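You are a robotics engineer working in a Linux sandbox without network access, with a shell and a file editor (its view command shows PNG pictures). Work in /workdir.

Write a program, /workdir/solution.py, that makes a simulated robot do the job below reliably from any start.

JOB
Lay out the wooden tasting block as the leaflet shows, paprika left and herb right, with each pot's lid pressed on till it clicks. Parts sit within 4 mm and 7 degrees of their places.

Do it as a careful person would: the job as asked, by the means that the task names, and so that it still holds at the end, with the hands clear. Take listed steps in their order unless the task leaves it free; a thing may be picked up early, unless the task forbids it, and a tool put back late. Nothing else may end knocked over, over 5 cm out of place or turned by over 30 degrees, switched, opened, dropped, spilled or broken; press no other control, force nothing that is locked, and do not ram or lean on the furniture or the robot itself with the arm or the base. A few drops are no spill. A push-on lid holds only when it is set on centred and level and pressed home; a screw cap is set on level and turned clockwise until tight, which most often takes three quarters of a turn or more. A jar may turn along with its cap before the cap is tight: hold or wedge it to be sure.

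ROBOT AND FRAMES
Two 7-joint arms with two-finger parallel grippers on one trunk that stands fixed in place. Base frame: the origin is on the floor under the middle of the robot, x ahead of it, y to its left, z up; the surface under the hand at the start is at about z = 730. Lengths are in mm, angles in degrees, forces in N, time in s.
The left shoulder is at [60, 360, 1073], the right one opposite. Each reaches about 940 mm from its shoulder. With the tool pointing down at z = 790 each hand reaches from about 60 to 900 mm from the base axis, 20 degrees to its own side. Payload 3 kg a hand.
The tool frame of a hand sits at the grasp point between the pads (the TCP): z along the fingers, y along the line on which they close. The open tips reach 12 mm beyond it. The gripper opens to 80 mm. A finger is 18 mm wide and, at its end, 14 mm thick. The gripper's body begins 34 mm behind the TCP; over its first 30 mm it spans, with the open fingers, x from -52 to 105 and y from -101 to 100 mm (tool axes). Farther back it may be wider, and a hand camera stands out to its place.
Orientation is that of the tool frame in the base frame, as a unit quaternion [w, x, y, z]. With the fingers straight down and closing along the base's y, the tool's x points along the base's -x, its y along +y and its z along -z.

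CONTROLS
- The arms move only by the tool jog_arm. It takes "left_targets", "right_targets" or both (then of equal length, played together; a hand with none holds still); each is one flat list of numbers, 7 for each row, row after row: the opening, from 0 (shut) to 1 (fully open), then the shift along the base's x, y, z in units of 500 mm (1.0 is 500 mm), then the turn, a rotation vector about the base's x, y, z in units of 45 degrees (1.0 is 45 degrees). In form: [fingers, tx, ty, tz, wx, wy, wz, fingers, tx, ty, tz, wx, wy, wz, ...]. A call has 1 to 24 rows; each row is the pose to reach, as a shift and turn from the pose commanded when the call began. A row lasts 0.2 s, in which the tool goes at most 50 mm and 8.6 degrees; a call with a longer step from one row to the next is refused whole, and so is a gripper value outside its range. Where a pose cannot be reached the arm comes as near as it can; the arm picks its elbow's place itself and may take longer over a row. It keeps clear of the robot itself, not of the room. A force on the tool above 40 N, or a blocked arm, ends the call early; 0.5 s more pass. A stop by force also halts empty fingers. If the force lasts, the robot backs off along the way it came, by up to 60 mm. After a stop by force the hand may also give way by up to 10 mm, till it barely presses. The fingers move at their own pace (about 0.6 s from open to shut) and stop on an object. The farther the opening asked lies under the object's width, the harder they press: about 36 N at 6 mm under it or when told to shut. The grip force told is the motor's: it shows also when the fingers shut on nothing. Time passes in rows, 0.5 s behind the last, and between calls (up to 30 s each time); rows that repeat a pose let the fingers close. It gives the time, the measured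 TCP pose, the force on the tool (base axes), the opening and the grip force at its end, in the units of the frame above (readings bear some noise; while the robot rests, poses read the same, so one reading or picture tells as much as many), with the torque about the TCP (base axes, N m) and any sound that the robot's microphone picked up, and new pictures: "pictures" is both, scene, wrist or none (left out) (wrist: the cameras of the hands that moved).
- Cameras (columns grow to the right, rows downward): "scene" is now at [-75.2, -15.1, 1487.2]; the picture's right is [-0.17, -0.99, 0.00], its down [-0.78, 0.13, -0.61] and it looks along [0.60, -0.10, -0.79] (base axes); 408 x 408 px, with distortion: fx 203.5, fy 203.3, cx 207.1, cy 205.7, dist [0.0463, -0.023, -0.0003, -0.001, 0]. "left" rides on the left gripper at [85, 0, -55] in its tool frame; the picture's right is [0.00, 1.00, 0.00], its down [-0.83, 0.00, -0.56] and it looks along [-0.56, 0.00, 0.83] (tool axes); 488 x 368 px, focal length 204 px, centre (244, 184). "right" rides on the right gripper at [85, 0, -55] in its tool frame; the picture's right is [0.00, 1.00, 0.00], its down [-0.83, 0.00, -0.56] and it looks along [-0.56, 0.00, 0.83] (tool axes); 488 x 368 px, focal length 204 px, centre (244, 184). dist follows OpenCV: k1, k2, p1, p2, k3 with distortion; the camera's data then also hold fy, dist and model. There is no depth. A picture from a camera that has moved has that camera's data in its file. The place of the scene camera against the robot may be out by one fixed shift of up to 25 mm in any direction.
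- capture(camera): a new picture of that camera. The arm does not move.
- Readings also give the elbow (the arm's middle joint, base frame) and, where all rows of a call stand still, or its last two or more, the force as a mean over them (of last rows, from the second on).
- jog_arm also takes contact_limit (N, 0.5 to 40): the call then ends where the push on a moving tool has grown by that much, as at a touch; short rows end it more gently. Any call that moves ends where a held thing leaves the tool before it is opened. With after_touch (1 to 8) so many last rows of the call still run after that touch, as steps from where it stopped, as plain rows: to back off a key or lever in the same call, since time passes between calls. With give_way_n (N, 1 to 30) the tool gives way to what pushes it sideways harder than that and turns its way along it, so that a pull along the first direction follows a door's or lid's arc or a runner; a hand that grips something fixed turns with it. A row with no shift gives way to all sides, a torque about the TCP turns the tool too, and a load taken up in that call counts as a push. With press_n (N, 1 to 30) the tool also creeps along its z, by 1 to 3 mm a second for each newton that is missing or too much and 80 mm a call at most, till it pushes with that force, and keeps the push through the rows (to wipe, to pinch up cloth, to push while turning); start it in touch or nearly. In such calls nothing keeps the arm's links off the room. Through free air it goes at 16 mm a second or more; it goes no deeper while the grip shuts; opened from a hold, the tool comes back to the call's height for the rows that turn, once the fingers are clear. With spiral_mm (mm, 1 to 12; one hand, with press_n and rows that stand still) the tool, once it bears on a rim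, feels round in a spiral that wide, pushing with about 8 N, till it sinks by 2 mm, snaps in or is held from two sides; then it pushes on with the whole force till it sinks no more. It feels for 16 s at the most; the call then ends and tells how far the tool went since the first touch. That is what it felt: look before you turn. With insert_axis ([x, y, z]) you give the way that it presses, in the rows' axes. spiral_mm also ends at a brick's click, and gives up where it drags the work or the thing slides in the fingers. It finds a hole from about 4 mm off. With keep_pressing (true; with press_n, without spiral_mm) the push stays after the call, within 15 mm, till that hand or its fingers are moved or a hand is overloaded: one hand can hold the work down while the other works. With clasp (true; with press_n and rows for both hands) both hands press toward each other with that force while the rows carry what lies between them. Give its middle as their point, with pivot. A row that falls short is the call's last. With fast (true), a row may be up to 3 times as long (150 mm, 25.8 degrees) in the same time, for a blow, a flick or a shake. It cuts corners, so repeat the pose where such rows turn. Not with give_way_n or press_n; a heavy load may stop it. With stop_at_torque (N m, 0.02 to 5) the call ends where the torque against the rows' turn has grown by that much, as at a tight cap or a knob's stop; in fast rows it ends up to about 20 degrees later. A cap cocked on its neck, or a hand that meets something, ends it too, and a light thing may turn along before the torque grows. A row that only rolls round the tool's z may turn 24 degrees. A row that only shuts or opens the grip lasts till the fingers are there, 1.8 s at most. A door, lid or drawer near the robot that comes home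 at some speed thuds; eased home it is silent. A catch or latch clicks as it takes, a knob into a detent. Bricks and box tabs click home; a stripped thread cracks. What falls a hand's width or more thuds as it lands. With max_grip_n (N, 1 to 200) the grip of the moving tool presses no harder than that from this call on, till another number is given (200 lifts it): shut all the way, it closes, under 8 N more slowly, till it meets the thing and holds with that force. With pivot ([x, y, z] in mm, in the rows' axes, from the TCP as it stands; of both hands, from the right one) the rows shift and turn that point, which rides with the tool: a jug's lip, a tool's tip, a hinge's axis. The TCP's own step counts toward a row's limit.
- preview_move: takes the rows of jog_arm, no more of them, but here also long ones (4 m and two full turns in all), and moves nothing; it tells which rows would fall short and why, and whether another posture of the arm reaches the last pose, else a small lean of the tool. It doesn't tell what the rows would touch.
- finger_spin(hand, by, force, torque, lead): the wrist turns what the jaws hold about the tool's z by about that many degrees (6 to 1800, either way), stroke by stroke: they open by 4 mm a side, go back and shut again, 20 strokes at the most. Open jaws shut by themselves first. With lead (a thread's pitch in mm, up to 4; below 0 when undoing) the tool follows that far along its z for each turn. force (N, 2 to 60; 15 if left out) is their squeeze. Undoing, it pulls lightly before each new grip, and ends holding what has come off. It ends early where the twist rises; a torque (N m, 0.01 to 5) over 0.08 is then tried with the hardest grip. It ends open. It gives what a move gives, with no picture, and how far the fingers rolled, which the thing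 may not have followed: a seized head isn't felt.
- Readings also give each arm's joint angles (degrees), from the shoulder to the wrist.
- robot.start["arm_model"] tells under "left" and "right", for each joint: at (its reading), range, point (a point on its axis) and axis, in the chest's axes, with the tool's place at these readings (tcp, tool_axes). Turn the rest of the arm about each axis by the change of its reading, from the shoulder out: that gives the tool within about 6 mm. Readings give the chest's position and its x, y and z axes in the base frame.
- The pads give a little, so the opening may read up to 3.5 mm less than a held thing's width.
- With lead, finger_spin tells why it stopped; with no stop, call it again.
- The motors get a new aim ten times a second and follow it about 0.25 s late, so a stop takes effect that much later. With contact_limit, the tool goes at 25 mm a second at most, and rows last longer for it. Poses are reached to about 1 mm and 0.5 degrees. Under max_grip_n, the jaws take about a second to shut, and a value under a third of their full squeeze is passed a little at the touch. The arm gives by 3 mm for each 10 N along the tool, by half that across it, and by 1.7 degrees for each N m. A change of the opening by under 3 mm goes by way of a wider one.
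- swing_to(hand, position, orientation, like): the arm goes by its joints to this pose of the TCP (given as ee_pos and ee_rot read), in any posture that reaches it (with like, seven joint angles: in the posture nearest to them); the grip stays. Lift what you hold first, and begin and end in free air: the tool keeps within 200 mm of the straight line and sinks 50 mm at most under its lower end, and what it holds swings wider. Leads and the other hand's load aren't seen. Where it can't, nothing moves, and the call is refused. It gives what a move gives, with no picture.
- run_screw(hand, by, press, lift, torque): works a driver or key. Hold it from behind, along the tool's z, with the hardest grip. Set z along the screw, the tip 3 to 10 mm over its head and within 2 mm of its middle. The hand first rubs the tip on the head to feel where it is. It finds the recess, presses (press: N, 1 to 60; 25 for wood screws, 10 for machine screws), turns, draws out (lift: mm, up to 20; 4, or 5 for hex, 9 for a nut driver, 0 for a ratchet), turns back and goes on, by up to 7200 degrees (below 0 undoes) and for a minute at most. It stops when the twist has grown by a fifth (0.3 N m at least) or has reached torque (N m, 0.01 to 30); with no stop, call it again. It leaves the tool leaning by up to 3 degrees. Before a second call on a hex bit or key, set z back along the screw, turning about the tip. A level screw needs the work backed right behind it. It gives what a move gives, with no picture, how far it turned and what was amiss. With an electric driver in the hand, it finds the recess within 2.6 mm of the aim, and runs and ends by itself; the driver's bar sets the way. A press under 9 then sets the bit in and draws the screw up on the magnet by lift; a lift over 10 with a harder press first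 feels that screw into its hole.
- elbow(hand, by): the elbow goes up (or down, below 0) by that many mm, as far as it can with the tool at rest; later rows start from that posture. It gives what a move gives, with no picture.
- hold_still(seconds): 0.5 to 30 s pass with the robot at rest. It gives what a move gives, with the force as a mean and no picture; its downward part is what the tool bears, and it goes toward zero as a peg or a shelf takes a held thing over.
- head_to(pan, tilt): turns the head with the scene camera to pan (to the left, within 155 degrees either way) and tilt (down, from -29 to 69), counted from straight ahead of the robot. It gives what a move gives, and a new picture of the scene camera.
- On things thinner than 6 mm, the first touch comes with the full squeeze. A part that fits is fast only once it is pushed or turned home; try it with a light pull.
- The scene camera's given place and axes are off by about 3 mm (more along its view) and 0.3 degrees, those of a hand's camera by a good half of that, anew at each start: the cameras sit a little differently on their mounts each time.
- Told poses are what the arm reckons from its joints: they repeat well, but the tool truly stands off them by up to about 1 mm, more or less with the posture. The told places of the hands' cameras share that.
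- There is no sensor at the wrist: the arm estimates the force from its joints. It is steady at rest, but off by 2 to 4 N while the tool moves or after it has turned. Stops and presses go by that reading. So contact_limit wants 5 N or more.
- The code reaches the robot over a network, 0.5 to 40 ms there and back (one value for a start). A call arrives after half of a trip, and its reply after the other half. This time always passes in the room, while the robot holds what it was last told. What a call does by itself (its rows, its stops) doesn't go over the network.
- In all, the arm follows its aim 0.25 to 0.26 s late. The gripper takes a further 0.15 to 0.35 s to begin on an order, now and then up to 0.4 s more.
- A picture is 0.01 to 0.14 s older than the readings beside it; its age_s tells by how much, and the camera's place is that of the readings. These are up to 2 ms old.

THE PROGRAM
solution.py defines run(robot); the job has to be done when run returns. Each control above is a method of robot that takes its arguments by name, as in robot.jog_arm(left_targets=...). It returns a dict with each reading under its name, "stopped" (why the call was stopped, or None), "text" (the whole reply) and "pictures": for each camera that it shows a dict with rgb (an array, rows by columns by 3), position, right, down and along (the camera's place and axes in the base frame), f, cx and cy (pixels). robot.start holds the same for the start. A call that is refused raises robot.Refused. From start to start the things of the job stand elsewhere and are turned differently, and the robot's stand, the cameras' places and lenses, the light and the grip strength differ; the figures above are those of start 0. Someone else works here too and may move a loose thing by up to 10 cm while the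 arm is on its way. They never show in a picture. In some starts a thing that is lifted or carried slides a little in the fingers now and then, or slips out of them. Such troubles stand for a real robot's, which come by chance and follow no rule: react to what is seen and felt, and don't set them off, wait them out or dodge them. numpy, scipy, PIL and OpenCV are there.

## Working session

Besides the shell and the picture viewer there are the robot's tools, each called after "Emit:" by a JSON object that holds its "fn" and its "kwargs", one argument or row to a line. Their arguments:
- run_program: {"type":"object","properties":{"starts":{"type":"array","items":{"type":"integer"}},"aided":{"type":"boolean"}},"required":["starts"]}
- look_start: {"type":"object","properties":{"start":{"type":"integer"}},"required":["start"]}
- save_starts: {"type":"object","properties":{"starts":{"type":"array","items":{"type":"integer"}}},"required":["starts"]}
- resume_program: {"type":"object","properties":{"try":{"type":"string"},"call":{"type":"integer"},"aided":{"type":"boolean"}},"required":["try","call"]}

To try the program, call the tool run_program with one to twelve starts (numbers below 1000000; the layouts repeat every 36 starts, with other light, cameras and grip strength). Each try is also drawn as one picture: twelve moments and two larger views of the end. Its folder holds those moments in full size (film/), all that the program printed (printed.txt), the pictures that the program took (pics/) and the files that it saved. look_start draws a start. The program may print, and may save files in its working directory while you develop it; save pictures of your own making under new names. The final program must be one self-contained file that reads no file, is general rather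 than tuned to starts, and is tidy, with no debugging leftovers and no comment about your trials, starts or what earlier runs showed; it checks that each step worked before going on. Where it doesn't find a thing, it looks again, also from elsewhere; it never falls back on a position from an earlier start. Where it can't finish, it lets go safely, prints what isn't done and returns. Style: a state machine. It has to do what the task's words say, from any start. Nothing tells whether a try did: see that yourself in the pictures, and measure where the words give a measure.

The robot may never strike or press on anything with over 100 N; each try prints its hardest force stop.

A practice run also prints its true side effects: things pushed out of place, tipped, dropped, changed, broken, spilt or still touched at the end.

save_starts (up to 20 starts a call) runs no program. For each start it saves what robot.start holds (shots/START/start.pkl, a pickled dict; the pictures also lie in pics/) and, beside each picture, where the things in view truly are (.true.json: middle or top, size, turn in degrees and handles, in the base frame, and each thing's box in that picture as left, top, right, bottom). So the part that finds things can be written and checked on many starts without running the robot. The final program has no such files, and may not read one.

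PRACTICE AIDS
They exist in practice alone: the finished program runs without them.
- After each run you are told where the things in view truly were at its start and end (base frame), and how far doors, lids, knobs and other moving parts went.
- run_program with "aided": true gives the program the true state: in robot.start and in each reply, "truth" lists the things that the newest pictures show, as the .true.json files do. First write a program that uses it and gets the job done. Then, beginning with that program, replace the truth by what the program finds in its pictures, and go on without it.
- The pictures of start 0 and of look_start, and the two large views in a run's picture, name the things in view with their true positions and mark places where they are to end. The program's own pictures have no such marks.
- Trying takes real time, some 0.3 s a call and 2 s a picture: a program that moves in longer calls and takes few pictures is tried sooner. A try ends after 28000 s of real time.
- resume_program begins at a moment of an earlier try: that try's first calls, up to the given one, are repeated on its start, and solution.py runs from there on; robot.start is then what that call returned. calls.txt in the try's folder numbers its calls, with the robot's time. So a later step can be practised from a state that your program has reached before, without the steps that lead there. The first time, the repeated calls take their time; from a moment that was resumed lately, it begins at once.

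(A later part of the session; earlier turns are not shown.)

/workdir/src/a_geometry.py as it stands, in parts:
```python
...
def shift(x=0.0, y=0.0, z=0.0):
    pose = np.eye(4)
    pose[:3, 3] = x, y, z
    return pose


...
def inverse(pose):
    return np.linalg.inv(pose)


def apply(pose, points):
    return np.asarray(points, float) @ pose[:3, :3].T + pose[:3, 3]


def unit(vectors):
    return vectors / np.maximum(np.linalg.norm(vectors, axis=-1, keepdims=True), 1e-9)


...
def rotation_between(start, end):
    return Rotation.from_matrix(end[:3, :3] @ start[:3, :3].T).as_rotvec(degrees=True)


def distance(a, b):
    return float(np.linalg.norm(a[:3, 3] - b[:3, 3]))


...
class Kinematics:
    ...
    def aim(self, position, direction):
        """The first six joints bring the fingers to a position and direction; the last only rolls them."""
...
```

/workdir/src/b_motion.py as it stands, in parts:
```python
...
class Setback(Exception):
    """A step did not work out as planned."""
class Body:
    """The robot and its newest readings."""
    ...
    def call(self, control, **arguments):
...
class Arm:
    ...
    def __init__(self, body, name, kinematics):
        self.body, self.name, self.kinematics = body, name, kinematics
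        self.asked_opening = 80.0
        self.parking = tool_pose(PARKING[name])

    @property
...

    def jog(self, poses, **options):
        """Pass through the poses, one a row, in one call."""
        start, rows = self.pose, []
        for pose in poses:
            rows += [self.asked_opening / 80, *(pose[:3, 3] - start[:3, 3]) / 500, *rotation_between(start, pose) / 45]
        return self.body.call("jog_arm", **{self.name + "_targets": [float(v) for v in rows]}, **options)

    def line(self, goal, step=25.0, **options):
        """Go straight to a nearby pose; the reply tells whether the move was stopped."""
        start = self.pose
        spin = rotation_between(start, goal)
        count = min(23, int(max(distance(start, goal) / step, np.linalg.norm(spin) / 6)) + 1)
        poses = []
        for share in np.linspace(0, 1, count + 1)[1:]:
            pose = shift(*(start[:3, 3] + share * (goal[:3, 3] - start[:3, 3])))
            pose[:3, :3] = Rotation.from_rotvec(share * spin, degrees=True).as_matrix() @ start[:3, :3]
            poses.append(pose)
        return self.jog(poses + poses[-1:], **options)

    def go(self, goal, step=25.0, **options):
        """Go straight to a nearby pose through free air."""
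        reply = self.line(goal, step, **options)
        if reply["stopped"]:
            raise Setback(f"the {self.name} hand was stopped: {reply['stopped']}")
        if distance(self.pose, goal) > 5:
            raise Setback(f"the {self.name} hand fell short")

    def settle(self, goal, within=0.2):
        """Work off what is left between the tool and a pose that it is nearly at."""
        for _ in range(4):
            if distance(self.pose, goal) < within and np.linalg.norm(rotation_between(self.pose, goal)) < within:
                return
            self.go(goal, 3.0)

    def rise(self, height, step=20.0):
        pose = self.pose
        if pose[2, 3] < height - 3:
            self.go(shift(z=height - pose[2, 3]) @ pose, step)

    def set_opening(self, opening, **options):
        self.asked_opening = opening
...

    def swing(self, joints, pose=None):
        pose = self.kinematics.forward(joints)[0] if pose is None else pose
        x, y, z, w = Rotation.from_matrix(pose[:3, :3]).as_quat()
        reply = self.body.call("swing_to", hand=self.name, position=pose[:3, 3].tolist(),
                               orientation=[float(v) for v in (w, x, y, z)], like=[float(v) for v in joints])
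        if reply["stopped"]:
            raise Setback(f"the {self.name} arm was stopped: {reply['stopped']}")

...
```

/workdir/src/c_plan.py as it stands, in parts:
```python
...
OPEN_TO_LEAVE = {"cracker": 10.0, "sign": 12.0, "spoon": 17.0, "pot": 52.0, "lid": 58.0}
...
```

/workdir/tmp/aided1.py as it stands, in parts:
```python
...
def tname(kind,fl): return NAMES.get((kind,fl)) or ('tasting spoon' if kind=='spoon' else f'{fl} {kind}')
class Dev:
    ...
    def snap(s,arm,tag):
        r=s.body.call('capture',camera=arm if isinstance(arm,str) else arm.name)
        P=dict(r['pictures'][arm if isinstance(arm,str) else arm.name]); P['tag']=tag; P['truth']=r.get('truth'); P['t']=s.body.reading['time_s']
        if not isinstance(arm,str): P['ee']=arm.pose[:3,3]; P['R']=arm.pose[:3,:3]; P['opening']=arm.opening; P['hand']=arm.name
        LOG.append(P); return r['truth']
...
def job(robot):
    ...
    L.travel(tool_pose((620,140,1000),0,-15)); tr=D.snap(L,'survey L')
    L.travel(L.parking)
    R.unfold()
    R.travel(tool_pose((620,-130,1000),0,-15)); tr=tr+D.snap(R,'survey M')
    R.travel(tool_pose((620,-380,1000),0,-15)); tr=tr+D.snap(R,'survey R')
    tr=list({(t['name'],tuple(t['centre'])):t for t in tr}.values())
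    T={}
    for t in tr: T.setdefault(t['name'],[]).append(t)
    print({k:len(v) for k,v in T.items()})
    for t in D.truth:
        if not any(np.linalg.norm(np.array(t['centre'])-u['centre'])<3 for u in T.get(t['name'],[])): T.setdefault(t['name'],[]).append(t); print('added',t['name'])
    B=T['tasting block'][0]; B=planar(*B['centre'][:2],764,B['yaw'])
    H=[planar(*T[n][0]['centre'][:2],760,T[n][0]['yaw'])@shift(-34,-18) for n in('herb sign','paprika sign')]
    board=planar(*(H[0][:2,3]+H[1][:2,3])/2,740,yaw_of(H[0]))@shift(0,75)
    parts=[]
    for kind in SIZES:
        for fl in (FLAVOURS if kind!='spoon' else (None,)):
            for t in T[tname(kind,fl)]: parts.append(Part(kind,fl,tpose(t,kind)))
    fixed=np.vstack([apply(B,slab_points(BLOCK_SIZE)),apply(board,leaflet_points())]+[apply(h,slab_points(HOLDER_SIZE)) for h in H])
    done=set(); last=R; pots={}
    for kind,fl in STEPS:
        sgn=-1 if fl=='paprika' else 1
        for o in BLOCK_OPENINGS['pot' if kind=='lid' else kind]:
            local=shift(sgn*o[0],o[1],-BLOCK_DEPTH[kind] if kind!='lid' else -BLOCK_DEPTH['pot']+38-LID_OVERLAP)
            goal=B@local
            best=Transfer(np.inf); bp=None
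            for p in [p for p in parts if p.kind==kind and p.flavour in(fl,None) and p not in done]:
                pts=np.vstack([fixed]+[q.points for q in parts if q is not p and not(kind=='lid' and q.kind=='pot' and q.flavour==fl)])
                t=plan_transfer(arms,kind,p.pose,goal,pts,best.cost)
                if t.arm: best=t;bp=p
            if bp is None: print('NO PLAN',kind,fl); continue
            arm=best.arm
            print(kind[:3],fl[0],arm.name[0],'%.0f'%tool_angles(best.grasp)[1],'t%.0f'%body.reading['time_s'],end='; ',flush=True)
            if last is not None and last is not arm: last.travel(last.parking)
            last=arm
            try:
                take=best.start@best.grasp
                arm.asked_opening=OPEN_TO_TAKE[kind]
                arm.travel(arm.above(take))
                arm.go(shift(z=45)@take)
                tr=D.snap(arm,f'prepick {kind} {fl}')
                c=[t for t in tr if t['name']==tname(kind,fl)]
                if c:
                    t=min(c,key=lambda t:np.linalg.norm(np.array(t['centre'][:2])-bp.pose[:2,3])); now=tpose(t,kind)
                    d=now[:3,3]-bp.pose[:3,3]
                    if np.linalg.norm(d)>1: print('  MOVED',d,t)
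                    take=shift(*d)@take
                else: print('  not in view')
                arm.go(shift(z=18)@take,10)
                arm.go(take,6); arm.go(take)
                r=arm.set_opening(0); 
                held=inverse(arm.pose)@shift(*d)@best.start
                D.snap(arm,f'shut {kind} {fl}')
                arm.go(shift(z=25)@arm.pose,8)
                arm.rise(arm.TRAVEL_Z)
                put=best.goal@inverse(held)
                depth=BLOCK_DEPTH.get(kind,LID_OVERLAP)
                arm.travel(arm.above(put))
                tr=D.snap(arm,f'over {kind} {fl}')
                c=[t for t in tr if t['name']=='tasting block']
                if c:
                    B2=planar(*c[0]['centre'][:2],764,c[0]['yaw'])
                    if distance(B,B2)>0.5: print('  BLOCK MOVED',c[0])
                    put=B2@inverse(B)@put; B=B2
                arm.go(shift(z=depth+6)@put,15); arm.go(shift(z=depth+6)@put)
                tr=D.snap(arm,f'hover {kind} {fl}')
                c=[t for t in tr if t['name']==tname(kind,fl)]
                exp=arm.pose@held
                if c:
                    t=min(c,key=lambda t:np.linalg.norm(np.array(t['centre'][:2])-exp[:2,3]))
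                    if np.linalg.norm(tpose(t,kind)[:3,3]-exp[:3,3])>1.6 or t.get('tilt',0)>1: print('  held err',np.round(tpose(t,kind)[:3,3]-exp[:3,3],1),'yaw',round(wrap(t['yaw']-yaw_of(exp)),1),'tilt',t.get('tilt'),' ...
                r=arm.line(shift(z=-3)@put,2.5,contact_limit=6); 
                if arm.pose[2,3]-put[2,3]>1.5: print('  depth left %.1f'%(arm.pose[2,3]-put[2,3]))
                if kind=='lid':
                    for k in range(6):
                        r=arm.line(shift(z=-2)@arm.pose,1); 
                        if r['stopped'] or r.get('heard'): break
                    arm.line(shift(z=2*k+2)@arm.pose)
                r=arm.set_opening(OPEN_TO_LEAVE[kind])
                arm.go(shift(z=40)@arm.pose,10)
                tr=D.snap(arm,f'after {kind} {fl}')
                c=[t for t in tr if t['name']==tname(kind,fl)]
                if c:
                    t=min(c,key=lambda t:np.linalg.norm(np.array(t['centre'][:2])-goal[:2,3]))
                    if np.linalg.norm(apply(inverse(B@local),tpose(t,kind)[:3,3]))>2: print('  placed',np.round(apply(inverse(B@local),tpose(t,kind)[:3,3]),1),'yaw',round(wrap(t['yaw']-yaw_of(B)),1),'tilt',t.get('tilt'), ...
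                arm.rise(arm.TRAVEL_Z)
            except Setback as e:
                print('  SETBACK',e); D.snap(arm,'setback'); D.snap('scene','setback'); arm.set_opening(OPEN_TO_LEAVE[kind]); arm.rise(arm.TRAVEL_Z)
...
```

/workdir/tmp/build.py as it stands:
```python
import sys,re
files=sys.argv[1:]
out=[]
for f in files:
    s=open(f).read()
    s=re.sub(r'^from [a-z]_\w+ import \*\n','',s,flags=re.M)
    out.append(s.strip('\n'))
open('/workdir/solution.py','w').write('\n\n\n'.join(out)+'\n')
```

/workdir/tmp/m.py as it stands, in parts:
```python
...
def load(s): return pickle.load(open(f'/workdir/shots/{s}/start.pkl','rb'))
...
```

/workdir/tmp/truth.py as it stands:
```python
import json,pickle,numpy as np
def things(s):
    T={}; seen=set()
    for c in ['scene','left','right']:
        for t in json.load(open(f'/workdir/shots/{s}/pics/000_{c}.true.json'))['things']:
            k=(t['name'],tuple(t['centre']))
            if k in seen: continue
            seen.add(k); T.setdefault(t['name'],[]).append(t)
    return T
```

Emit:
{"fn": "run_program", "kwargs": {
  "starts": [37,41,43,44,45,71],
  "aided": true
}}

```text
start 37: the program ran to its end; ended at 426 s after 327 calls; force stops 0; side effects: none; picture: runs/010_start37/film.png
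truly, at the start (base frame, mm): tasting block middle [628.0, -119.0, 752.0], turned -37.0 degrees; paprika cracker middle [675.0, -293.0, 777.0], turned -90.0 degrees; paprika cracker middle [675.0, 179.0, 777.0], turned -90.0 degrees; paprika cracker middle [675.0, -349.0, 777.0], turned -90.0 degrees; paprika dip pot middle [878.0, 118.0, 759.0], turned -97.0 degrees; tasting spoon middle [657.0, 73.0, 785.0], turned -90.0 degrees; paprika sign middle [693.0, -394.0, 776.0], turned -90.0 degrees; herb cracker middle [675.0, 207.0, 777.0], turned -90.0 degrees; herb cracker middle [675.0, -321.0, 777.0], turned -90.0 degrees; herb cracker middle [675.0, 151.0, 777.0], turned -90.0 degrees; herb dip pot middle [877.0, -288.0, 759.0], turned -136.0 degrees; tasting spoon middle [657.0, -427.0, 785.0], turned -90.0 degrees; herb sign middle [693.0, 106.0, 776.0], turned -90.0 degrees; orange pot lid middle [796.0, -426.0, 746.0], turned 14.0 degrees; green pot lid middle [820.0, 243.0, 746.0], turned 132.0 degrees; slotted holder middle [675.0, 140.0, 750.0], turned -90.0 degrees
truly, at the end (base frame, mm): tasting block middle [628.0, -119.0, 752.0], turned -37.0 degrees; paprika cracker middle [632.0, -78.0, 779.0], turned -37.0 degrees; paprika cracker middle [590.0, -46.0, 779.0], turned -37.0 degrees; paprika cracker middle [610.0, -62.0, 779.0], turned -37.0 degrees; paprika dip pot middle [569.0, -123.0, 765.0], turned -59.0 degrees; tasting spoon middle [522.0, -87.0, 787.0], turned -37.0 degrees; paprika sign middle [563.0, -27.0, 778.0], turned -38.0 degrees; herb cracker middle [668.0, -104.0, 779.0], turned -36.0 degrees; herb cracker middle [687.0, -119.0, 779.0], turned -37.0 degrees; herb cracker middle [709.0, -136.0, 779.0], turned -37.0 degrees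; herb dip pot middle [642.0, -177.0, 765.0], turned -82.0 degrees; tasting spoon middle [688.0, -212.0, 787.0], turned -37.0 degrees; herb sign middle [735.0, -158.0, 778.0], turned -37.0 degrees; orange pot lid middle [569.0, -123.0, 783.0], turned 51.0 degrees; green pot lid middle [642.0, -177.0, 784.0], turned 35.0 degrees; slotted holder middle [675.0, -360.0, 750.0], turned -90.0 degrees
{'tasting block': 1, 'paprika cracker': 3, 'paprika dip pot': 1, 'tasting spoon': 2, 'paprika sign': 1, 'herb cracker': 3, 'herb dip pot': 1, 'herb sign': 1, 'orange pot lid': 1, 'green pot lid': 1, 'slotted holder': 2, 'white prep board': 1}
cra p r 0 t16; cra p r 0 t40; cra p l 0 t66; cra h l 0 t96; cra h r 0 t121; cra h r 8 t152; sig p r 0 t177; sig h r 0 t202; pot p l 24 t228; pot h r 16 t261; lid p r 0 t295;   depth left 5.1
  HEARD snap 323.0
lid h l 0 t328;   depth left 5.3
spo p l 0 t369; spo h r 0 t394;

start 41: the program ran to its end; ended at 436 s after 332 calls; force stops 0; side effects: none; picture: runs/010_start41/film.png
truly, at the start (base frame, mm): tasting block middle [646.0, -106.0, 752.0], turned -6.0 degrees; paprika cracker middle [645.0, -311.0, 777.0], turned -93.0 degrees; paprika cracker middle [669.0, 160.0, 777.0], turned -93.0 degrees; paprika cracker middle [642.0, -367.0, 777.0], turned -93.0 degrees; paprika dip pot middle [823.0, 35.0, 759.0], turned 125.0 degrees; tasting spoon middle [645.0, 56.0, 785.0], turned -93.0 degrees; paprika sign middle [658.0, -413.0, 776.0], turned -93.0 degrees; herb cracker middle [670.0, 188.0, 777.0], turned -93.0 degrees; herb cracker middle [644.0, -339.0, 777.0], turned -93.0 degrees; herb cracker middle [667.0, 133.0, 777.0], turned -93.0 degrees; herb dip pot middle [821.0, -302.0, 759.0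], turned 107.0 degrees; tasting spoon middle [620.0, -444.0, 785.0], turned -93.0 degrees; herb sign middle [683.0, 87.0, 776.0], turned -93.0 degrees; orange pot lid middle [830.0, -438.0, 746.0], turned 132.0 degrees; green pot lid middle [854.0, 122.0, 746.0], turned -23.0 degrees; slotted holder middle [667.0, 122.0, 750.0], turned -93.0 degrees
truly, at the end (base frame, mm): tasting block middle [647.0, -106.0, 752.0], turned -6.0 degrees; paprika cracker middle [629.0, -68.0, 779.0], turned -6.0 degrees; paprika cracker middle [577.0, -64.0, 779.0], turned -6.0 degrees; paprika cracker middle [602.0, -65.0, 779.0], turned -6.0 degrees; paprika dip pot middle [597.0, -139.0, 765.0], turned -136.0 degrees; tasting spoon middle [540.0, -132.0, 787.0], turned -6.0 degrees; paprika sign middle [542.0, -60.0, 778.0], turned -6.0 degrees; herb cracker middle [723.0, -79.0, 779.0], turned -6.0 degrees; herb cracker middle [672.0, -73.0, 779.0], turned -6.0 degrees; herb cracker middle [698.0, -77.0, 779.0], turned -6.0 degrees; herb dip pot middle [688.0, -149.0, 765.0], turned 27.0 degrees; tasting spoon middle [746.0, -155.0, 787.0], turned -6.0 degrees; herb sign middle [758.0, -83.0, 778.0], turned -6.0 degrees; orange pot lid middle [597.0, -139.0, 783.0], turned -158.0 degrees; green pot lid middle [688.0, -149.0, 784.0], turned 31.0 degrees; slotted holder middle [642.0, -378.0, 750.0], turned -93.0 degrees
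{'tasting block': 1, 'paprika cracker': 3, 'paprika dip pot': 1, 'tasting spoon': 2, 'paprika sign': 1, 'herb cracker': 3, 'herb dip pot': 1, 'herb sign': 1, 'orange pot lid': 1, 'green pot lid': 1, 'slotted holder': 2, 'white prep board': 1}
cra p r 0 t17;   held err [-0.6  1.3  1.1] yaw -0.3 tilt 0 op 2.6
  depth left 17.4
cra p r 0 t38;   held err [-1.   1.5  0.2] yaw 0.3 tilt 0 op 2.2
  placed [-0.1  2.2 -0.5] yaw 0.0 tilt 0 [746.0, 813.0]
cra p l 0 t61;   held err [ 0.7 -1.   1.1] yaw -0.2 tilt 1 op 2.2
cra h r 0 t92; cra h r 0 t120;   held err [-0.1  2.   0.9] yaw -0.2 tilt 1 op 2.2
  depth left 17.4
cra h l 0 t143; sig p r 0 t174; sig h r 0 t206;   depth left 17.6
pot p l -16 t229; pot h r 0 t266; lid p r 0 t302;   HEARD snap 328.0
lid h l 16 t334;   BLOCK MOVED {'name': 'tasting block', 'centre': [647.0, -106.0, 752.0], 'size': [260.0, 150.0, 24.0], 'yaw': -6.0, 'tilt': 0, 'foot_top_z': [740.0, 764.0]}
  depth left 6.1
spo p l 0 t376;   depth left 14.8
spo h r 0 t402;

start 43: the program ran to its end; ended at 427 s after 320 calls; force stops 0; side effects: none; picture: runs/010_start43/film.png
truly, at the start (base frame, mm): tasting block middle [541.0, -113.0, 752.0], turned 72.0 degrees; paprika cracker middle [558.0, -298.0, 777.0], turned -92.0 degrees; paprika cracker middle [571.0, 174.0, 777.0], turned -92.0 degrees; paprika cracker middle [556.0, -354.0, 777.0], turned -92.0 degrees; paprika dip pot middle [714.0, 20.0, 759.0], turned -20.0 degrees; tasting spoon middle [550.0, 68.0, 785.0], turned -92.0 degrees; paprika sign middle [573.0, -400.0, 776.0], turned -92.0 degrees; herb cracker middle [572.0, 202.0, 777.0], turned -92.0 degrees; herb cracker middle [557.0, -326.0, 777.0], turned -92.0 degrees; herb cracker middle [570.0, 146.0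, 777.0], turned -92.0 degrees; herb dip pot middle [689.0, -294.0, 759.0], turned -171.0 degrees; tasting spoon middle [536.0, -432.0, 785.0], turned -92.0 degrees; herb sign middle [587.0, 100.0, 776.0], turned -92.0 degrees; orange pot lid middle [700.0, -376.0, 746.0], turned 142.0 degrees; green pot lid middle [736.0, 214.0, 746.0], turned -39.0 degrees; slotted holder middle [556.0, -365.0, 750.0], turned -92.0 degrees
truly, at the end (base frame, mm): tasting block middle [541.0, -113.0, 752.0], turned 72.0 degrees; paprika cracker middle [485.0, -173.0, 779.0], turned 72.0 degrees; paprika dip pot middle [563.0, -168.0, 765.0], turned -23.0 degrees; tasting spoon middle [609.0, -26.0, 787.0], turned 72.0 degrees; paprika sign middle [475.0, -205.0, 778.0], turned 72.0 degrees; herb cracker middle [515.0, -82.0, 779.0], turned 72.0 degrees; herb cracker middle [522.0, -57.0, 779.0], turned 72.0 degrees; herb cracker middle [531.0, -31.0, 779.0], turned 71.0 degrees; tasting spoon middle [545.0, -224.0, 787.0], turned 73.0 degrees; herb sign middle [541.0, 0.0, 778.0], turned 73.0 degrees; orange pot lid middle [563.0, -168.0, 783.0], turned 124.0 degrees; green pot lid middle [591.0, -83.0, 783.0], turned -42.0 degrees; slotted holder middle [556.0, -365.0, 750.0], turned -92.0 degrees; red cloth middle [639.0, -614.0, 735.0], its own corners [[774.0, -544.0, 731.0], [767.0, -689.0, 731.0], [517.0, -715.0, 731.0], [509.0, -578.0, 731.0]], 56% lying open; cream cloth middle [657.0, 400.0, 739.0], its own corners [[534.0, 305.0, 731.0], [541.0, 456.0, 731.0], [779.0, 500.0, 731.0], [778.0, 340.0, 731.0]], 43% lying open; slotted holder middle [570.0, 135.0, 750.0], turned -92.0 degrees
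{'tasting block': 1, 'paprika cracker': 3, 'paprika dip pot': 1, 'tasting spoon': 2, 'paprika sign': 1, 'herb cracker': 3, 'herb dip pot': 1, 'herb sign': 1, 'orange pot lid': 1, 'green pot lid': 1, 'slotted holder': 2, 'white prep board': 1}
cra p r 0 t18; cra p r 0 t43; cra p l 0 t69; cra h l 0 t99; cra h r 0 t127; cra h r 0 t156; sig p r 0 t184; sig h l 0 t213; pot p l 0 t243; pot h r 0 t269; lid p r 0 t299;   HEARD snap 322.2
lid h l 0 t327;   HEARD snap 357.5
spo p r 0 t363; spo h l 0 t393;

start 44: the program ran to its end; ended at 395 s after 317 calls; force stops 0; side effects: none; picture: runs/010_start44/film.png
truly, at the start (base frame, mm): tasting block middle [571.0, -159.0, 752.0], turned -61.0 degrees; paprika cracker middle [625.0, -343.0, 777.0], turned -90.0 degrees; paprika cracker middle [625.0, 129.0, 777.0], turned -90.0 degrees; paprika cracker middle [625.0, -399.0, 777.0], turned -90.0 degrees; paprika dip pot middle [792.0, 19.0, 759.0], turned -70.0 degrees; tasting spoon middle [607.0, 23.0, 785.0], turned -90.0 degrees; paprika sign middle [643.0, -444.0, 776.0], turned -90.0 degrees; herb cracker middle [625.0, 157.0, 777.0], turned -90.0 degrees; herb cracker middle [625.0, -371.0, 777.0], turned -90.0 degrees; herb cracker middle [625.0, 101.0, 777.0], turned -90.0 degrees; herb dip pot middle [799.0, -289.0, 759.0], turned -61.0 degrees; tasting spoon middle [607.0, -477.0, 785.0], turned -90.0 degrees; herb sign middle [643.0, 56.0, 776.0], turned -90.0 degrees; orange pot lid middle [807.0, -405.0, 746.0], turned -167.0 degrees; green pot lid middle [777.0, 163.0, 746.0], turned 51.0 degrees; slotted holder middle [625.0, -410.0, 750.0], turned -90.0 degrees
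truly, at the end (base frame, mm): tasting block middle [571.0, -159.0, 752.0], turned -61.0 degrees; paprika cracker middle [591.0, -123.0, 779.0], turned -61.0 degrees; paprika cracker middle [565.0, -77.0, 779.0], turned -61.0 degrees; paprika cracker middle [578.0, -101.0, 779.0], turned -61.0 degrees; paprika dip pot middle [517.0, -138.0, 765.0], turned -11.0 degrees; tasting spoon middle [487.0, -86.0, 787.0], turned -61.0 degrees; paprika sign middle [549.0, -47.0, 778.0], turned -61.0 degrees; herb cracker middle [612.0, -161.0, 779.0], turned -61.0 degrees; herb cracker middle [625.0, -184.0, 779.0], turned -61.0 degrees; herb cracker middle [637.0, -207.0, 779.0], turned -61.0 degrees; herb dip pot middle [559.0, -216.0, 765.0], turned -32.0 degrees; tasting spoon middle [588.0, -268.0, 787.0], turned -61.0 degrees; herb sign middle [654.0, -236.0, 778.0], turned -61.0 degrees; orange pot lid middle [517.0, -138.0, 783.0], turned -138.0 degrees; green pot lid middle [559.0, -216.0, 783.0], turned 95.0 degrees; slotted holder middle [625.0, -410.0, 750.0], turned -90.0 degrees
{'tasting block': 1, 'paprika cracker': 3, 'paprika dip pot': 1, 'tasting spoon': 2, 'paprika sign': 1, 'herb cracker': 3, 'herb dip pot': 1, 'herb sign': 1, 'orange pot lid': 1, 'green pot lid': 1, 'slotted holder': 2, 'white prep board': 1}
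cra p r 0 t18; cra p r 0 t40; cra p r 0 t64;   held err [0.  1.3 1.3] yaw -0.2 tilt 0 op 2.2
cra h r 0 t86;   held err [0.  1.8 0.6] yaw -0.2 tilt 0 op 2.5
cra h r 0 t110; cra h r 0 t132; sig p r 0 t155; sig h r 0 t179;   placed [-0.5 -2.   0. ] yaw 0.0 tilt 4 [746.0, 810.0]
pot p l 8 t204; pot h r 0 t238; lid p r 0 t271;   HEARD snap 297.3
lid h l 0 t303;   HEARD snap 333.8
spo p l 0 t339; spo h r 0 t365;

start 45: the program ran to its end; ended at 396 s after 310 calls; force stops 1, the hardest at 40 N; side effects: none; picture: runs/010_start45/film.png
truly, at the start (base frame, mm): tasting block middle [675.0, -112.0, 752.0], turned -57.0 degrees; paprika cracker middle [614.0, -292.0, 777.0], turned -91.0 degrees; paprika cracker middle [622.0, 180.0, 777.0], turned -91.0 degrees; paprika cracker middle [613.0, -348.0, 777.0], turned -91.0 degrees; paprika dip pot middle [718.0, 80.0, 759.0], turned 28.0 degrees; tasting spoon middle [602.0, 74.0, 785.0], turned -91.0 degrees; paprika sign middle [631.0, -393.0, 776.0], turned -91.0 degrees; herb cracker middle [622.0, 208.0, 777.0], turned -91.0 degrees; herb cracker middle [614.0, -320.0, 777.0], turned -91.0 degrees; herb cracker middle [621.0, 152.0, 777.0], turned -91.0 degrees; herb dip pot middle [825.0, -384.0, 759.0], turned -177.0 degrees; tasting spoon middle [594.0, -425.0, 785.0], turned -91.0 degrees; herb sign middle [638.0, 107.0, 776.0], turned -91.0 degrees; orange pot lid middle [781.0, -474.0, 745.0], turned -58.0 degrees; green pot lid middle [842.0, 188.0, 746.0], turned -24.0 degrees; slotted holder middle [621.0, 141.0, 750.0], turned -91.0 degrees
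truly, at the end (base frame, mm): tasting block middle [675.0, -112.0, 752.0], turned -57.0 degrees; paprika cracker middle [692.0, -75.0, 779.0], turned -57.0 degrees; paprika cracker middle [663.0, -29.0, 780.0], turned -57.0 degrees; paprika cracker middle [679.0, -52.0, 779.0], turned -56.0 degrees; paprika dip pot middle [619.0, -95.0, 765.0], turned 1.0 degrees; tasting spoon middle [586.0, -45.0, 787.0], turned -57.0 degrees; paprika sign middle [646.0, -2.0, 778.0], turned -57.0 degrees; herb cracker middle [744.0, -155.0, 779.0], turned -57.0 degrees; herb cracker middle [717.0, -112.0, 779.0], turned -57.0 degrees; herb cracker middle [732.0, -135.0, 780.0], turned -57.0 degrees; herb dip pot middle [667.0, -171.0, 765.0], turned -140.0 degrees; tasting spoon middle [700.0, -220.0, 787.0], turned -57.0 degrees; herb sign middle [764.0, -184.0, 778.0], turned -57.0 degrees; orange pot lid middle [780.0, -511.0, 737.0], turned 54.0 degrees; green pot lid middle [667.0, -171.0, 783.0], turned -5.0 degrees; slotted holder middle [613.0, -359.0, 750.0], turned -91.0 degrees
{'tasting block': 1, 'paprika cracker': 3, 'paprika dip pot': 1, 'tasting spoon': 2, 'paprika sign': 1, 'herb cracker': 3, 'herb dip pot': 1, 'herb sign': 1, 'orange pot lid': 1, 'green pot lid': 1, 'slotted holder': 2, 'white prep board': 1}
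cra p r 0 t17; cra p r 0 t40; cra p l 0 t65;   placed [-2.1  0.1  0.5] yaw 0.0 tilt 3 [746.0, 813.0]
cra h r 0 t94; cra h r 0 t122; cra h r 8 t145; sig p r 0 t169; sig h r 0 t194; pot p l 0 t220; pot h r 0 t253; lid p r 0 t286;   STOPPED stopped in row 1 (right hand): the force on the tool passed its limit at 40 N (the readings are from after the stop); the commanded pose is now the measured one 294.4
  SETBACK the right hand fell short
lid h l 16 t300;   HEARD snap 332.2
spo p l 0 t339; spo h r 0 t364;

start 71: the program ran to its end; ended at 426 s after 326 calls; force stops 0; side effects: none; picture: runs/010_start71/film.png
truly, at the start (base frame, mm): tasting block middle [486.0, -46.0, 752.0], turned -175.0 degrees; paprika cracker middle [541.0, -276.0, 777.0], turned -93.0 degrees; paprika cracker middle [566.0, 195.0, 777.0], turned -93.0 degrees; paprika cracker middle [538.0, -332.0, 777.0], turned -93.0 degrees; paprika dip pot middle [692.0, 66.0, 759.0], turned -114.0 degrees; tasting spoon middle [542.0, 90.0, 785.0], turned -93.0 degrees; paprika sign middle [553.0, -378.0, 776.0], turned -93.0 degrees; herb cracker middle [568.0, 223.0, 777.0], turned -93.0 degrees; herb cracker middle [539.0, -304.0, 777.0], turned -93.0 degrees; herb cracker middle [565.0, 167.0, 777.0], turned -93.0 degrees; herb dip pot middle [733.0, -245.0, 759.0], turned 6.0 degrees; tasting spoon middle [515.0, -409.0, 785.0], turned -93.0 degrees; herb sign middle [580.0, 121.0, 776.0], turned -93.0 degrees; orange pot lid middle [743.0, -332.0, 746.0], turned 5.0 degrees; green pot lid middle [666.0, 161.0, 746.0], turned 146.0 degrees; slotted holder middle [537.0, -343.0, 750.0], turned -93.0 degrees
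truly, at the end (base frame, mm): tasting block middle [486.0, -46.0, 752.0], turned -175.0 degrees; paprika cracker middle [512.0, -79.0, 779.0], turned -175.0 degrees; paprika cracker middle [540.0, -77.0, 779.0], turned -175.0 degrees; paprika cracker middle [566.0, -74.0, 779.0], turned -175.0 degrees; paprika dip pot middle [528.0, -4.0, 765.0], turned -65.0 degrees; tasting spoon middle [587.0, 0.0, 787.0], turned -175.0 degrees; paprika sign middle [597.0, -71.0, 778.0], turned -175.0 degrees; herb cracker middle [470.0, -82.0, 779.0], turned -175.0 degrees; herb cracker middle [417.0, -87.0, 779.0], turned -175.0 degrees; herb cracker middle [444.0, -85.0, 779.0], turned -175.0 degrees; herb dip pot middle [438.0, -11.0, 765.0], turned 86.0 degrees; herb sign middle [382.0, -90.0, 778.0], turned -175.0 degrees; orange pot lid middle [528.0, -4.0, 783.0], turned 85.0 degrees; green pot lid middle [439.0, -16.0, 787.0], turned 90.0 degrees; slotted holder middle [537.0, -343.0, 750.0], turned -93.0 degrees; red cloth middle [640.0, -614.0, 735.0], its own corners [[775.0, -543.0, 731.0], [768.0, -689.0, 731.0], [517.0, -714.0, 731.0], [510.0, -578.0, 731.0]], 56% lying open
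{'tasting block': 1, 'paprika cracker': 3, 'paprika dip pot': 1, 'tasting spoon': 2, 'paprika sign': 1, 'herb cracker': 3, 'herb dip pot': 1, 'herb sign': 1, 'orange pot lid': 1, 'green pot lid': 1, 'slotted holder': 2, 'white prep board': 1}
cra p r 0 t18; cra p l 0 t42; cra p r 0 t73; cra h l 0 t102; cra h l 0 t131;   held err [-0.1  0.3 -5.3] yaw 0.2 tilt 1 op 2.1
  depth left 6.0
cra h r 0 t154;   held err [ 0.8  0.3 -3. ] yaw -0.0 tilt 0 op 2.3
  depth left 2.7
sig p r 0 t183;   held err [-0.  -0.6 -3.5] yaw -0.0 tilt 1 op 3.3
  depth left 3.7
sig h r 0 t211; pot p r 0 t235; pot h r 0 t263; lid p r 0 t290;   HEARD snap 315.7
lid h l 0 t321;   MOVED [ 51. -54.   0.] {'name': 'green pot lid', 'centre': [717.0, 107.0, 746.0], 'size': [51.0, 51.0, 12.0], 'yaw': 145.0, 'tilt': 0, 'foot_top_z': [740.0, 752.0]}
  held err [ 0.6 -3.   0.9] yaw 160.0 tilt 0 op 50.2
  depth left 6.6
  placed [-0.8  4.   4. ] yaw -95.0 tilt 14 [773.0, 800.0]
spo p r 0 t363; spo h r 0 t394;
```

```bash
cd /workdir; cat > tmp/sv.py <<'EOF'
import sys,pickle; sys.path[:0]=['/workdir/src']
from b_motion import *
np.set_printoptions(precision=1,suppress=True,linewidth=200,floatmode='fixed',sign=' ')
run=sys.argv[1]; a,b=int(sys.argv[2]),int(sys.argv[3])
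C=pickle.load(open(run+'/calls.pkl','rb'))
class R: pass
r=R(); r.start=pickle.load(open('/workdir/shots/0/start.pkl','rb')); body=Body(r); cmd={}
for i,(n,k,rep) in enumerate(C):
    if n=='capture': continue
    h=k.get('hand') or ('left' if 'left_targets' in k else 'right'); arm=body.arms[h]
    p0=arm.pose; body.reading={**body.reading,**rep}; p1=arm.pose
    if n=='swing_to':
        w,x,y,z=k['orientation']; c=shift(*k['position']); c[:3,:3]=Rotation.from_quat([x,y,z,w]).as_matrix(); cmd[h]=c; d=np.zeros(3); nr=0
    else:
        rows=np.array(k[h+'_targets']).reshape(-1,7); d=rows[-1,1:4]*500; nr=len(rows)
        c=cmd[h].copy(); c[:3,3]+=d; c[:3,:3]=Rotation.from_rotvec(rows[-1,4:]*45,degrees=True).as_matrix()@c[:3,:3]; cmd[h]=c
    if rep['stopped']: cmd[h]=p1
    if a<=i<b: print(i+1,n[:3],h[0],'%2d'%nr,'ask',d,'got',(p1-p0)[:3,3] if nr else '','meas-cmd',(p1-cmd[h])[:3,3],rotation_between(cmd[h],p1),'F',np.array(rep[h+'_wrist_force']),'STOP' if rep['stopped'] else '')
EOF
python3 tmp/sv.py runs/010_start41 8 75
python3 - <<'EOF'
import pickle,sys
sys.path[:0]=['/workdir/tmp']
from truth import *
for s in range(36):
    T=things(s)
    for n in T:
        for t in T[n]:
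            if ('lid' in n or 'pot' in n or 'block' in n) and t.get('tilt',0)>0: print(s,t)
L=pickle.load(open('/workdir/runs/010_start45/log.pkl','rb'))
for i,P in enumerate(L):
    if 'lid paprika' in P['tag'] or 'setback' in P['tag'] or 'surv' in P['tag']: print(i,P['tag'],[t for t in P['truth'] if 'orange' in t['name']])
EOF
```

```text
9 swi r  0 ask [ 0.0  0.0  0.0] got  meas-cmd [-0.2 -0.1 -0.1] [ 0.0  0.1  0.2] F [-0.4 -1.4  1.8] 
11 swi r  0 ask [ 0.0  0.0  0.0] got  meas-cmd [-0.1  0.7  0.2] [ 0.0 -0.1  0.1] F [-0.2 -0.9 -0.1] 
13 swi r  0 ask [ 0.0  0.0  0.0] got  meas-cmd [ 0.5  0.6  0.0] [ 0.0  0.0 -0.1] F [-1.4 -0.2  0.7] 
14 jog r  4 ask [ -0.5  -0.6 -52.5] got [ -1.0  -1.3 -52.4] meas-cmd [ 0.0 -0.1  0.1] [-0.1  0.1 -0.2] F [-1.3 -0.7  0.9] 
16 jog r  4 ask [  0.5   0.7 -27.1] got [  0.1   0.8 -27.2] meas-cmd [-0.4  0.0  0.0] [-0.2  0.2 -0.3] F [-1.1 -2.3  0.8] 
17 jog r  4 ask [  0.4  -0.1 -17.9] got [  1.1  -0.1 -17.7] meas-cmd [ 0.3  0.0  0.2] [ 0.1  0.2  0.1] F [-1.0 -2.0  1.6] 
18 jog r  2 ask [-0.7  0.0 -0.2] got [-1.2  0.3 -0.2] meas-cmd [-0.2  0.3  0.2] [-0.0 -0.2 -0.0] F [-1.6 -0.5  0.4] 
19 jog r  1 ask [ 0.0  0.0  0.0] got [ 0.0  0.0  0.1] meas-cmd [-0.2  0.3  0.3] [-0.1 -0.2 -0.0] F [-0.7 -1.0  0.8] 
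21 jog r  5 ask [  0.0   0.0  25.0] got [-0.4 -0.3 24.6] meas-cmd [-0.6  0.0 -0.1] [-0.1 -0.2 -0.0] F [-1.1 -2.2  0.5] 
22 jog r  5 ask [  0.0   0.0  72.8] got [  0.5   0.4  73.2] meas-cmd [-0.1  0.4  0.3] [ 0.0  0.1  0.1] F [-0.4 -0.6 -0.6] 
23 swi r  0 ask [ 0.0  0.0  0.0] got  meas-cmd [ 0.0  0.1  0.2] [ 0.0 -0.1 -0.4] F [ 0.0 -1.7 -0.6] 
25 jog r  6 ask [ -0.0  -0.1 -71.1] got [  0.0  -0.7 -71.5] meas-cmd [ 0.1 -0.5 -0.2] [ 0.1 -0.3 -0.1] F [-0.2 -2.7  0.8] 
26 jog r  2 ask [-0.0  0.6  0.4] got [ 0.1  1.1  0.8] meas-cmd [ 0.2 -0.1  0.2] [ 0.3  0.1  0.1] F [-0.3 -1.7 -1.1] 
28 jog r 12 ask [ -0.1  -0.5 -27.4] got [ 0.2 -0.4 -7.0] meas-cmd [ 0.0  0.0  0.0] [ 0.0  0.0  0.0] F [ 1.0 -0.1  1.1] STOP
29 jog r  1 ask [ 0.0  0.0  0.0] got [ 0.1  0.0 -0.1] meas-cmd [ 0.1  0.0 -0.1] [ 0.0  0.0  0.0] F [ 0.9  1.1  1.7] 
30 jog r  6 ask [  0.0   0.0  40.0] got [-0.7  0.7 39.6] meas-cmd [-0.6  0.7 -0.5] [ 0.2 -0.0 -0.0] F [ 1.7  0.1  1.3] 
32 jog r  3 ask [  0.0   0.0  38.0] got [ 0.1 -0.3 38.0] meas-cmd [-0.5  0.4 -0.5] [ 0.0  0.0  0.0] F [ 0.2  0.2 -0.9] 
33 swi r  0 ask [ 0.0  0.0  0.0] got  meas-cmd [-0.1  0.1  0.3] [-0.1 -0.2 -0.2] F [-1.0  0.6  1.0] 
34 jog r  3 ask [  0.1  -0.1 -48.8] got [  0.0  -0.3 -49.2] meas-cmd [-0.2 -0.1 -0.1] [ 0.2  0.2  0.0] F [-1.5  0.4  2.3] 
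36 jog r  4 ask [  0.1   0.2 -26.6] got [  0.3  -0.1 -26.4] meas-cmd [ 0.0 -0.4  0.1] [ 0.0  0.1 -0.2] F [-0.7  0.4  3.2] 
37 jog r  5 ask [ -0.2   0.3 -18.2] got [ -0.1   1.4 -18.0] meas-cmd [ 0.1  0.7  0.3] [-0.2  0.0  0.1] F [-0.7 -0.9  1.8] 
38 jog r  2 ask [-0.1 -1.1 -0.2] got [-0.1 -1.4  0.0] meas-cmd [ 0.1  0.4  0.5] [ 0.1 -0.1 -0.1] F [-0.1  0.2  1.7] 
39 jog r  1 ask [ 0.0  0.0  0.0] got [ 0.0  0.0  0.0] meas-cmd [ 0.1  0.4  0.5] [ 0.1 -0.1 -0.1] F [ 0.5  0.1  2.3] 
41 jog r  5 ask [  0.0   0.0  25.0] got [-0.6 -0.1 24.4] meas-cmd [-0.5  0.3 -0.1] [ 0.1 -0.1 -0.1] F [-0.1 -0.3  0.1] 
42 jog r  5 ask [  0.0   0.0  68.9] got [ 0.0 -0.8 69.1] meas-cmd [-0.5 -0.5  0.1] [ 0.1 -0.1 -0.1] F [-1.0  0.2  0.8] 
43 swi r  0 ask [ 0.0  0.0  0.0] got  meas-cmd [-0.2  0.4 -0.2] [ 0.1 -0.3 -0.1] F [ 1.8 -1.6  1.6] 
45 jog r  6 ask [  0.2  -0.4 -66.6] got [  0.2  -1.2 -66.3] meas-cmd [-0.2 -0.4  0.1] [ 0.3  0.0  0.3] F [ 1.2 -0.5  1.4] 
46 jog r  2 ask [ 0.0  0.8 -0.3] got [ 0.0  0.9  0.0] meas-cmd [-0.3 -0.3  0.4] [-0.0 -0.0 -0.0] F [ 0.8 -0.2  1.1] 
48 jog r 12 ask [  0.0  -0.1 -27.3] got [  0.5   0.3 -24.7] meas-cmd [ 0.0  0.0  0.0] [ 0.0  0.0  0.0] F [ 0.1 -1.9  0.8] STOP
49 jog r  1 ask [ 0.0  0.0  0.0] got [ 0.0  0.0 -0.1] meas-cmd [ 0.0  0.0 -0.1] [ 0.0  0.0  0.0] F [ 0.8 -1.0  0.2] 
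50 jog r  6 ask [  0.0   0.0  40.0] got [-0.1  0.1 39.5] meas-cmd [-0.1  0.1 -0.6] [ 0.0  0.0  0.0] F [-1.5  0.1 -0.5] 
52 jog r  4 ask [  0.0   0.0  51.8] got [ 0.3 -0.5 52.0] meas-cmd [ 0.2 -0.4 -0.4] [ 0.0  0.0  0.0] F [-0.5  0.6 -0.6] 
53 swi r  0 ask [ 0.0  0.0  0.0] got  meas-cmd [ 0.4  0.0 -0.1] [ 0.2 -0.3  0.1] F [-0.3 -0.5  1.0] 
54 swi r  0 ask [ 0.0  0.0  0.0] got  meas-cmd [-0.9  0.5  0.2] [ 0.1 -0.1 -0.3] F [-0.6  1.2 -0.3] 
55 swi l  0 ask [ 0.0  0.0  0.0] got  meas-cmd [ 0.3  0.3  0.1] [ 0.2  0.1  0.1] F [-4.9  0.0 -2.2] 
56 swi l  0 ask [ 0.0  0.0  0.0] got  meas-cmd [ 0.3 -0.1  0.0] [ 0.2 -0.1 -0.1] F [-4.5  2.4 -3.4] 
57 jog l  3 ask [ -0.3   0.1 -48.5] got [ -0.5   0.3 -48.6] meas-cmd [ 0.1  0.1 -0.1] [ 0.1  0.2  0.3] F [-4.8  1.2 -3.8] 
59 jog l  4 ask [  0.2  -0.2 -26.9] got [  0.0  -0.1 -27.0] meas-cmd [-0.1  0.2 -0.2] [-0.1 -0.1  0.1] F [-5.1  1.5 -2.5] 
60 jog l  4 ask [  0.2  -0.1 -17.9] got [  0.0   0.4 -17.8] meas-cmd [-0.3  0.7 -0.1] [-0.2  0.2 -0.1] F [-3.8  1.6 -3.3] 
61 jog l  2 ask [ 0.2 -0.5 -0.1] got [ 0.2 -1.2  0.1] meas-cmd [-0.3  0.0  0.1] [ 0.2 -0.1  0.1] F [-3.2  1.5 -3.8] 
62 jog l  1 ask [ 0.0  0.0  0.0] got [-0.1  0.0  0.1] meas-cmd [-0.4  0.0  0.2] [ 0.2 -0.1  0.1] F [-3.4  1.3 -3.9] 
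64 jog l  5 ask [  0.0   0.0  25.0] got [  0.0   0.4  24.8] meas-cmd [-0.4  0.4  0.0] [ 0.2 -0.1  0.1] F [-4.7  1.5 -3.2] 
65 jog l  5 ask [  0.0   0.0  68.4] got [-0.1 -0.1 68.2] meas-cmd [-0.5  0.3 -0.2] [ 0.2 -0.1  0.1] F [-4.3  0.7 -3.2] 
66 swi l  0 ask [ 0.0  0.0  0.0] got  meas-cmd [-0.3  0.2  0.4] [-0.2 -0.1 -0.2] F [-2.8  1.0 -2.7] 
68 jog l  6 ask [  0.3  -0.2 -67.1] got [  0.6  -0.1 -67.7] meas-cmd [ 0.1  0.3 -0.2] [-0.4 -0.1 -0.1] F [-3.4  1.2 -2.7] 
69 jog l  2 ask [-0.3 -0.1  0.6] got [-0.2  0.0  1.0] meas-cmd [ 0.2  0.4  0.2] [-0.0 -0.1  0.1] F [-3.3  1.0 -3.7] 
71 jog l 12 ask [ -0.1  -0.1 -27.4] got [  0.3  -0.3 -25.2] meas-cmd [ 0.7  0.2  2.4] [-0.0 -0.1  0.2] F [-0.9  0.7  4.8] 
72 jog l  1 ask [ 0.0  0.0  0.0] got [ 0.1  0.1  0.0] meas-cmd [ 0.8  0.3  2.4] [-0.2 -0.1  0.2] F [-0.3 -0.9  0.8] 
73 jog l  6 ask [  0.0   0.0  40.0] got [-0.5  0.0 37.8] meas-cmd [ 0.3  0.3  0.2] [-0.2 -0.1  0.2] F [-0.4  0.8 -0.7] 
75 jog l  4 ask [  0.0   0.0  53.7] got [-0.5  0.1 53.9] meas-cmd [-0.2  0.4  0.4] [-0.2 -0.1  0.2] F [-0.5  0.0  0.6] 
9 {'name': 'orange pot lid', 'centre': [781.0, -474.0, 745.0], 'size': [51.0, 51.0, 12.0], 'yaw': -58.0, 'tilt': 24, 'foot_top_z': [726.0, 765.0], 'box': [260, 136, 269, 144]}
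25 {'name': 'green pot lid', 'centre': [669.0, 244.0, 744.0], 'size': [51.0, 51.0, 12.0], 'yaw': 37.0, 'tilt': 18, 'foot_top_z': [727.0, 760.0], 'box': [146, 197, 156, 204]}
26 {'name': 'green pot lid', 'centre': [832.0, 176.0, 746.0], 'size': [51.0, 51.0, 12.0], 'yaw': 68.0, 'tilt': 24, 'foot_top_z': [727.0, 764.0], 'box': [155, 209, 164, 217]}
29 {'name': 'green pot lid', 'centre': [758.0, 157.0, 744.0], 'size': [51.0, 51.0, 12.0], 'yaw': 90.0, 'tilt': 19, 'foot_top_z': [730.0, 758.0], 'box': [147, 190, 156, 198]}
0 survey L [{'name': 'orange pot lid', 'centre': [781.0, -474.0, 745.0], 'size': [51.0, 51.0, 12.0], 'yaw': -58.0, 'tilt': 24, 'foot_top_z': [726.0, 765.0]}]
1 survey M [{'name': 'orange pot lid', 'centre': [781.0, -474.0, 745.0], 'size': [51.0, 51.0, 12.0], 'yaw': -58.0, 'tilt': 24, 'foot_top_z': [726.0, 765.0]}]
2 survey R [{'name': 'orange pot lid', 'centre': [781.0, -474.0, 745.0], 'size': [51.0, 51.0, 12.0], 'yaw': -58.0, 'tilt': 24, 'foot_top_z': [726.0, 765.0]}]
53 prepick lid paprika [{'name': 'orange pot lid', 'centre': [781.0, -474.0, 745.0], 'size': [51.0, 51.0, 12.0], 'yaw': -58.0, 'tilt': 24, 'foot_top_z': [726.0, 765.0]}]
54 shut lid paprika [{'name': 'orange pot lid', 'centre': [781.0, -485.0, 754.0], 'size': [51.0, 51.0, 12.0], 'yaw': -55.0, 'tilt': 55, 'foot_top_z': [721.0, 786.0]}]
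55 setback [{'name': 'orange pot lid', 'centre': [782.0, -478.0, 768.0], 'size': [51.0, 51.0, 12.0], 'yaw': -15.0, 'tilt': 90, 'foot_top_z': [732.0, 803.0]}]
56 setback [{'name': 'orange pot lid', 'centre': [782.0, -478.0, 768.0], 'size': [51.0, 51.0, 12.0], 'yaw': -15.0, 'tilt': 90, 'foot_top_z': [732.0, 803.0]}]
```

```bash
cd /workdir; python3 - <<'EOF'
s=open('/workdir/src/b_motion.py').read()
a=s.index('    def jog(self'); b=s.index('    def swing(self')
s=s[:a]+'''    def jog(self, poses, **options):
        """Pass through the poses, one a row, in one call. Rows count from the pose last asked for."""
        start, rows = self.aim, []
        for pose in poses:
            rows += [self.asked_opening / 80, *(pose[:3, 3] - start[:3, 3]) / 500, *rotation_between(start, pose) / 45]
        reply = self.body.call("jog_arm", **{self.name + "_targets": [float(v) for v in rows]}, **options)
        if "on the row's line" in (reply["stopped"] or ""):
            along = unit(poses[-1][:3, 3] - start[:3, 3])
            self.aim = shift(*along * (along @ (self.pose[:3, 3] - start[:3, 3]))) @ start
        else:
            self.aim = self.pose if reply["stopped"] or "press_n" in options else poses[-1]
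        return reply

    def line(self, goal, step=25.0, **options):
        """Go straight to a nearby pose; the reply tells whether the move was stopped."""
        start = self.aim
        spin = rotation_between(start, goal)
        count = min(23, int(max(distance(start, goal) / step, np.linalg.norm(spin) / 6)) + 1)
        poses = []
        for share in np.linspace(0, 1, count + 1)[1:]:
            pose = shift(*(start[:3, 3] + share * (goal[:3, 3] - start[:3, 3])))
            pose[:3, :3] = Rotation.from_rotvec(share * spin, degrees=True).as_matrix() @ start[:3, :3]
            poses.append(pose)
        return self.jog(poses + poses[-1:], **options)

    def go(self, goal, step=25.0, **options):
        """Go straight to a nearby pose through free air."""
        reply = self.line(goal, step, **options)
        if reply["stopped"]:
            raise Setback(f"the {self.name} hand was stopped: {reply['stopped']}")
        if distance(self.pose, goal) > 5:
            self.aim = self.pose
            raise Setback(f"the {self.name} hand fell short")

    def rise(self, height, step=20.0):
        if self.aim[2, 3] < height - 3:
            self.go(shift(z=height - self.aim[2, 3]) @ self.aim, step)

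    def set_opening(self, opening, **options):
        self.asked_opening = opening
        return self.jog([self.aim], **options)

'''+s[b:]
s=s.replace('''        if reply["stopped"]:
            raise Setback(f"the {self.name} arm was stopped''','''        self.aim = self.pose if reply["stopped"] else pose
        if reply["stopped"]:
            raise Setback(f"the {self.name} arm was stopped''')
s=s.replace("        self.asked_opening = 80.0\n","        self.asked_opening = 80.0\n        self.aim = self.pose\n")
open('/workdir/src/b_motion.py','w').write(s)

s=open('/workdir/tmp/aided1.py').read()
s=s.replace("arm.go(take,6); arm.go(take)","arm.go(take,6)")
s=s.replace("arm.go(shift(z=25)@arm.pose,8)","arm.go(shift(z=25)@arm.aim,8)")
s=s.replace("arm.go(shift(z=40)@arm.pose,10)","arm.go(shift(z=40)@arm.aim,10)")
s=s.replace("arm.go(shift(z=depth+6)@put,15); arm.go(shift(z=depth+6)@put)","""if arm.opening<1:
                    print('LOST',[t for t in tr+D.snap('scene','lost') if t['name']==tname(kind,fl)],'hand',arm.pose[:3,3]); raise Setback('lost')
                off=rng.uniform(-1,1,2)*(2.5 if kind!='lid' else 2.0)
                put=best.goal@shift(*off)@inverse(best.goal)@put
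                arm.go(shift(z=depth+9)@put,15)""")
a=s.index("                r=arm.line(shift(z=-3)@put"); b=s.index("                r=arm.set_opening(OPEN_TO_LEAVE[kind])")
s=s[:a]+'''                r=arm.line(shift(z=-3)@put,2.5,contact_limit=8)
                left=arm.pose[2,3]-put[2,3]
                print('off %.1f %.1f left %.1f'%(*off,left),end='; ')
                if left>(12 if kind!='lid' else 3):
                    D.snap(arm,f'rim {kind} {fl}')
                    r=arm.jog([arm.aim]*2,press_n=10 if kind!='lid' else 18,spiral_mm=4,insert_axis=[0,0,-1])
                    print('SPIRAL',np.round(apply(inverse(put@held@shift(*-off)),(arm.pose@held)[:3,3]),1),repr(r['stopped']),[l for l in r['text'].split('\\n') if not l.startswith(('left','right','chest','head','time'))],end='; ')
                elif kind=='lid':
                    r=arm.jog([arm.aim]*8,press_n=20,insert_axis=[0,0,-1])
                    print('PRESS %.1f'%(arm.pose[2,3]-put[2,3]),body.reading[arm.name+'_wrist_force'],repr(r['stopped']),end='; ')
'''+s[b:]
s=s.replace("    done=set(); last=R","    rng=np.random.default_rng(int(abs(robot.start['left_ee_pos'][0])*10)); done=set(); last=R")
s=s.replace("print(kind[:3],fl[0],arm.name[0]","print('\\n'+kind[:3],fl[0],arm.name[0]")
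s=s.replace("""                    take=shift(*d)@take
""","""                    take=shift(*d)@take
                    if t.get('tilt',0)>10: raise Setback('tilted')
""")
s=s.replace("    print({k:len(v) for k,v in T.items()})\n","")
open('/workdir/tmp/aided1.py','w').write(s)
EOF
python3 tmp/build.py src/a_geometry.py src/b_motion.py src/c_plan.py tmp/aided1.py; python3 -c "import solution"
```

```text
(no output)
```

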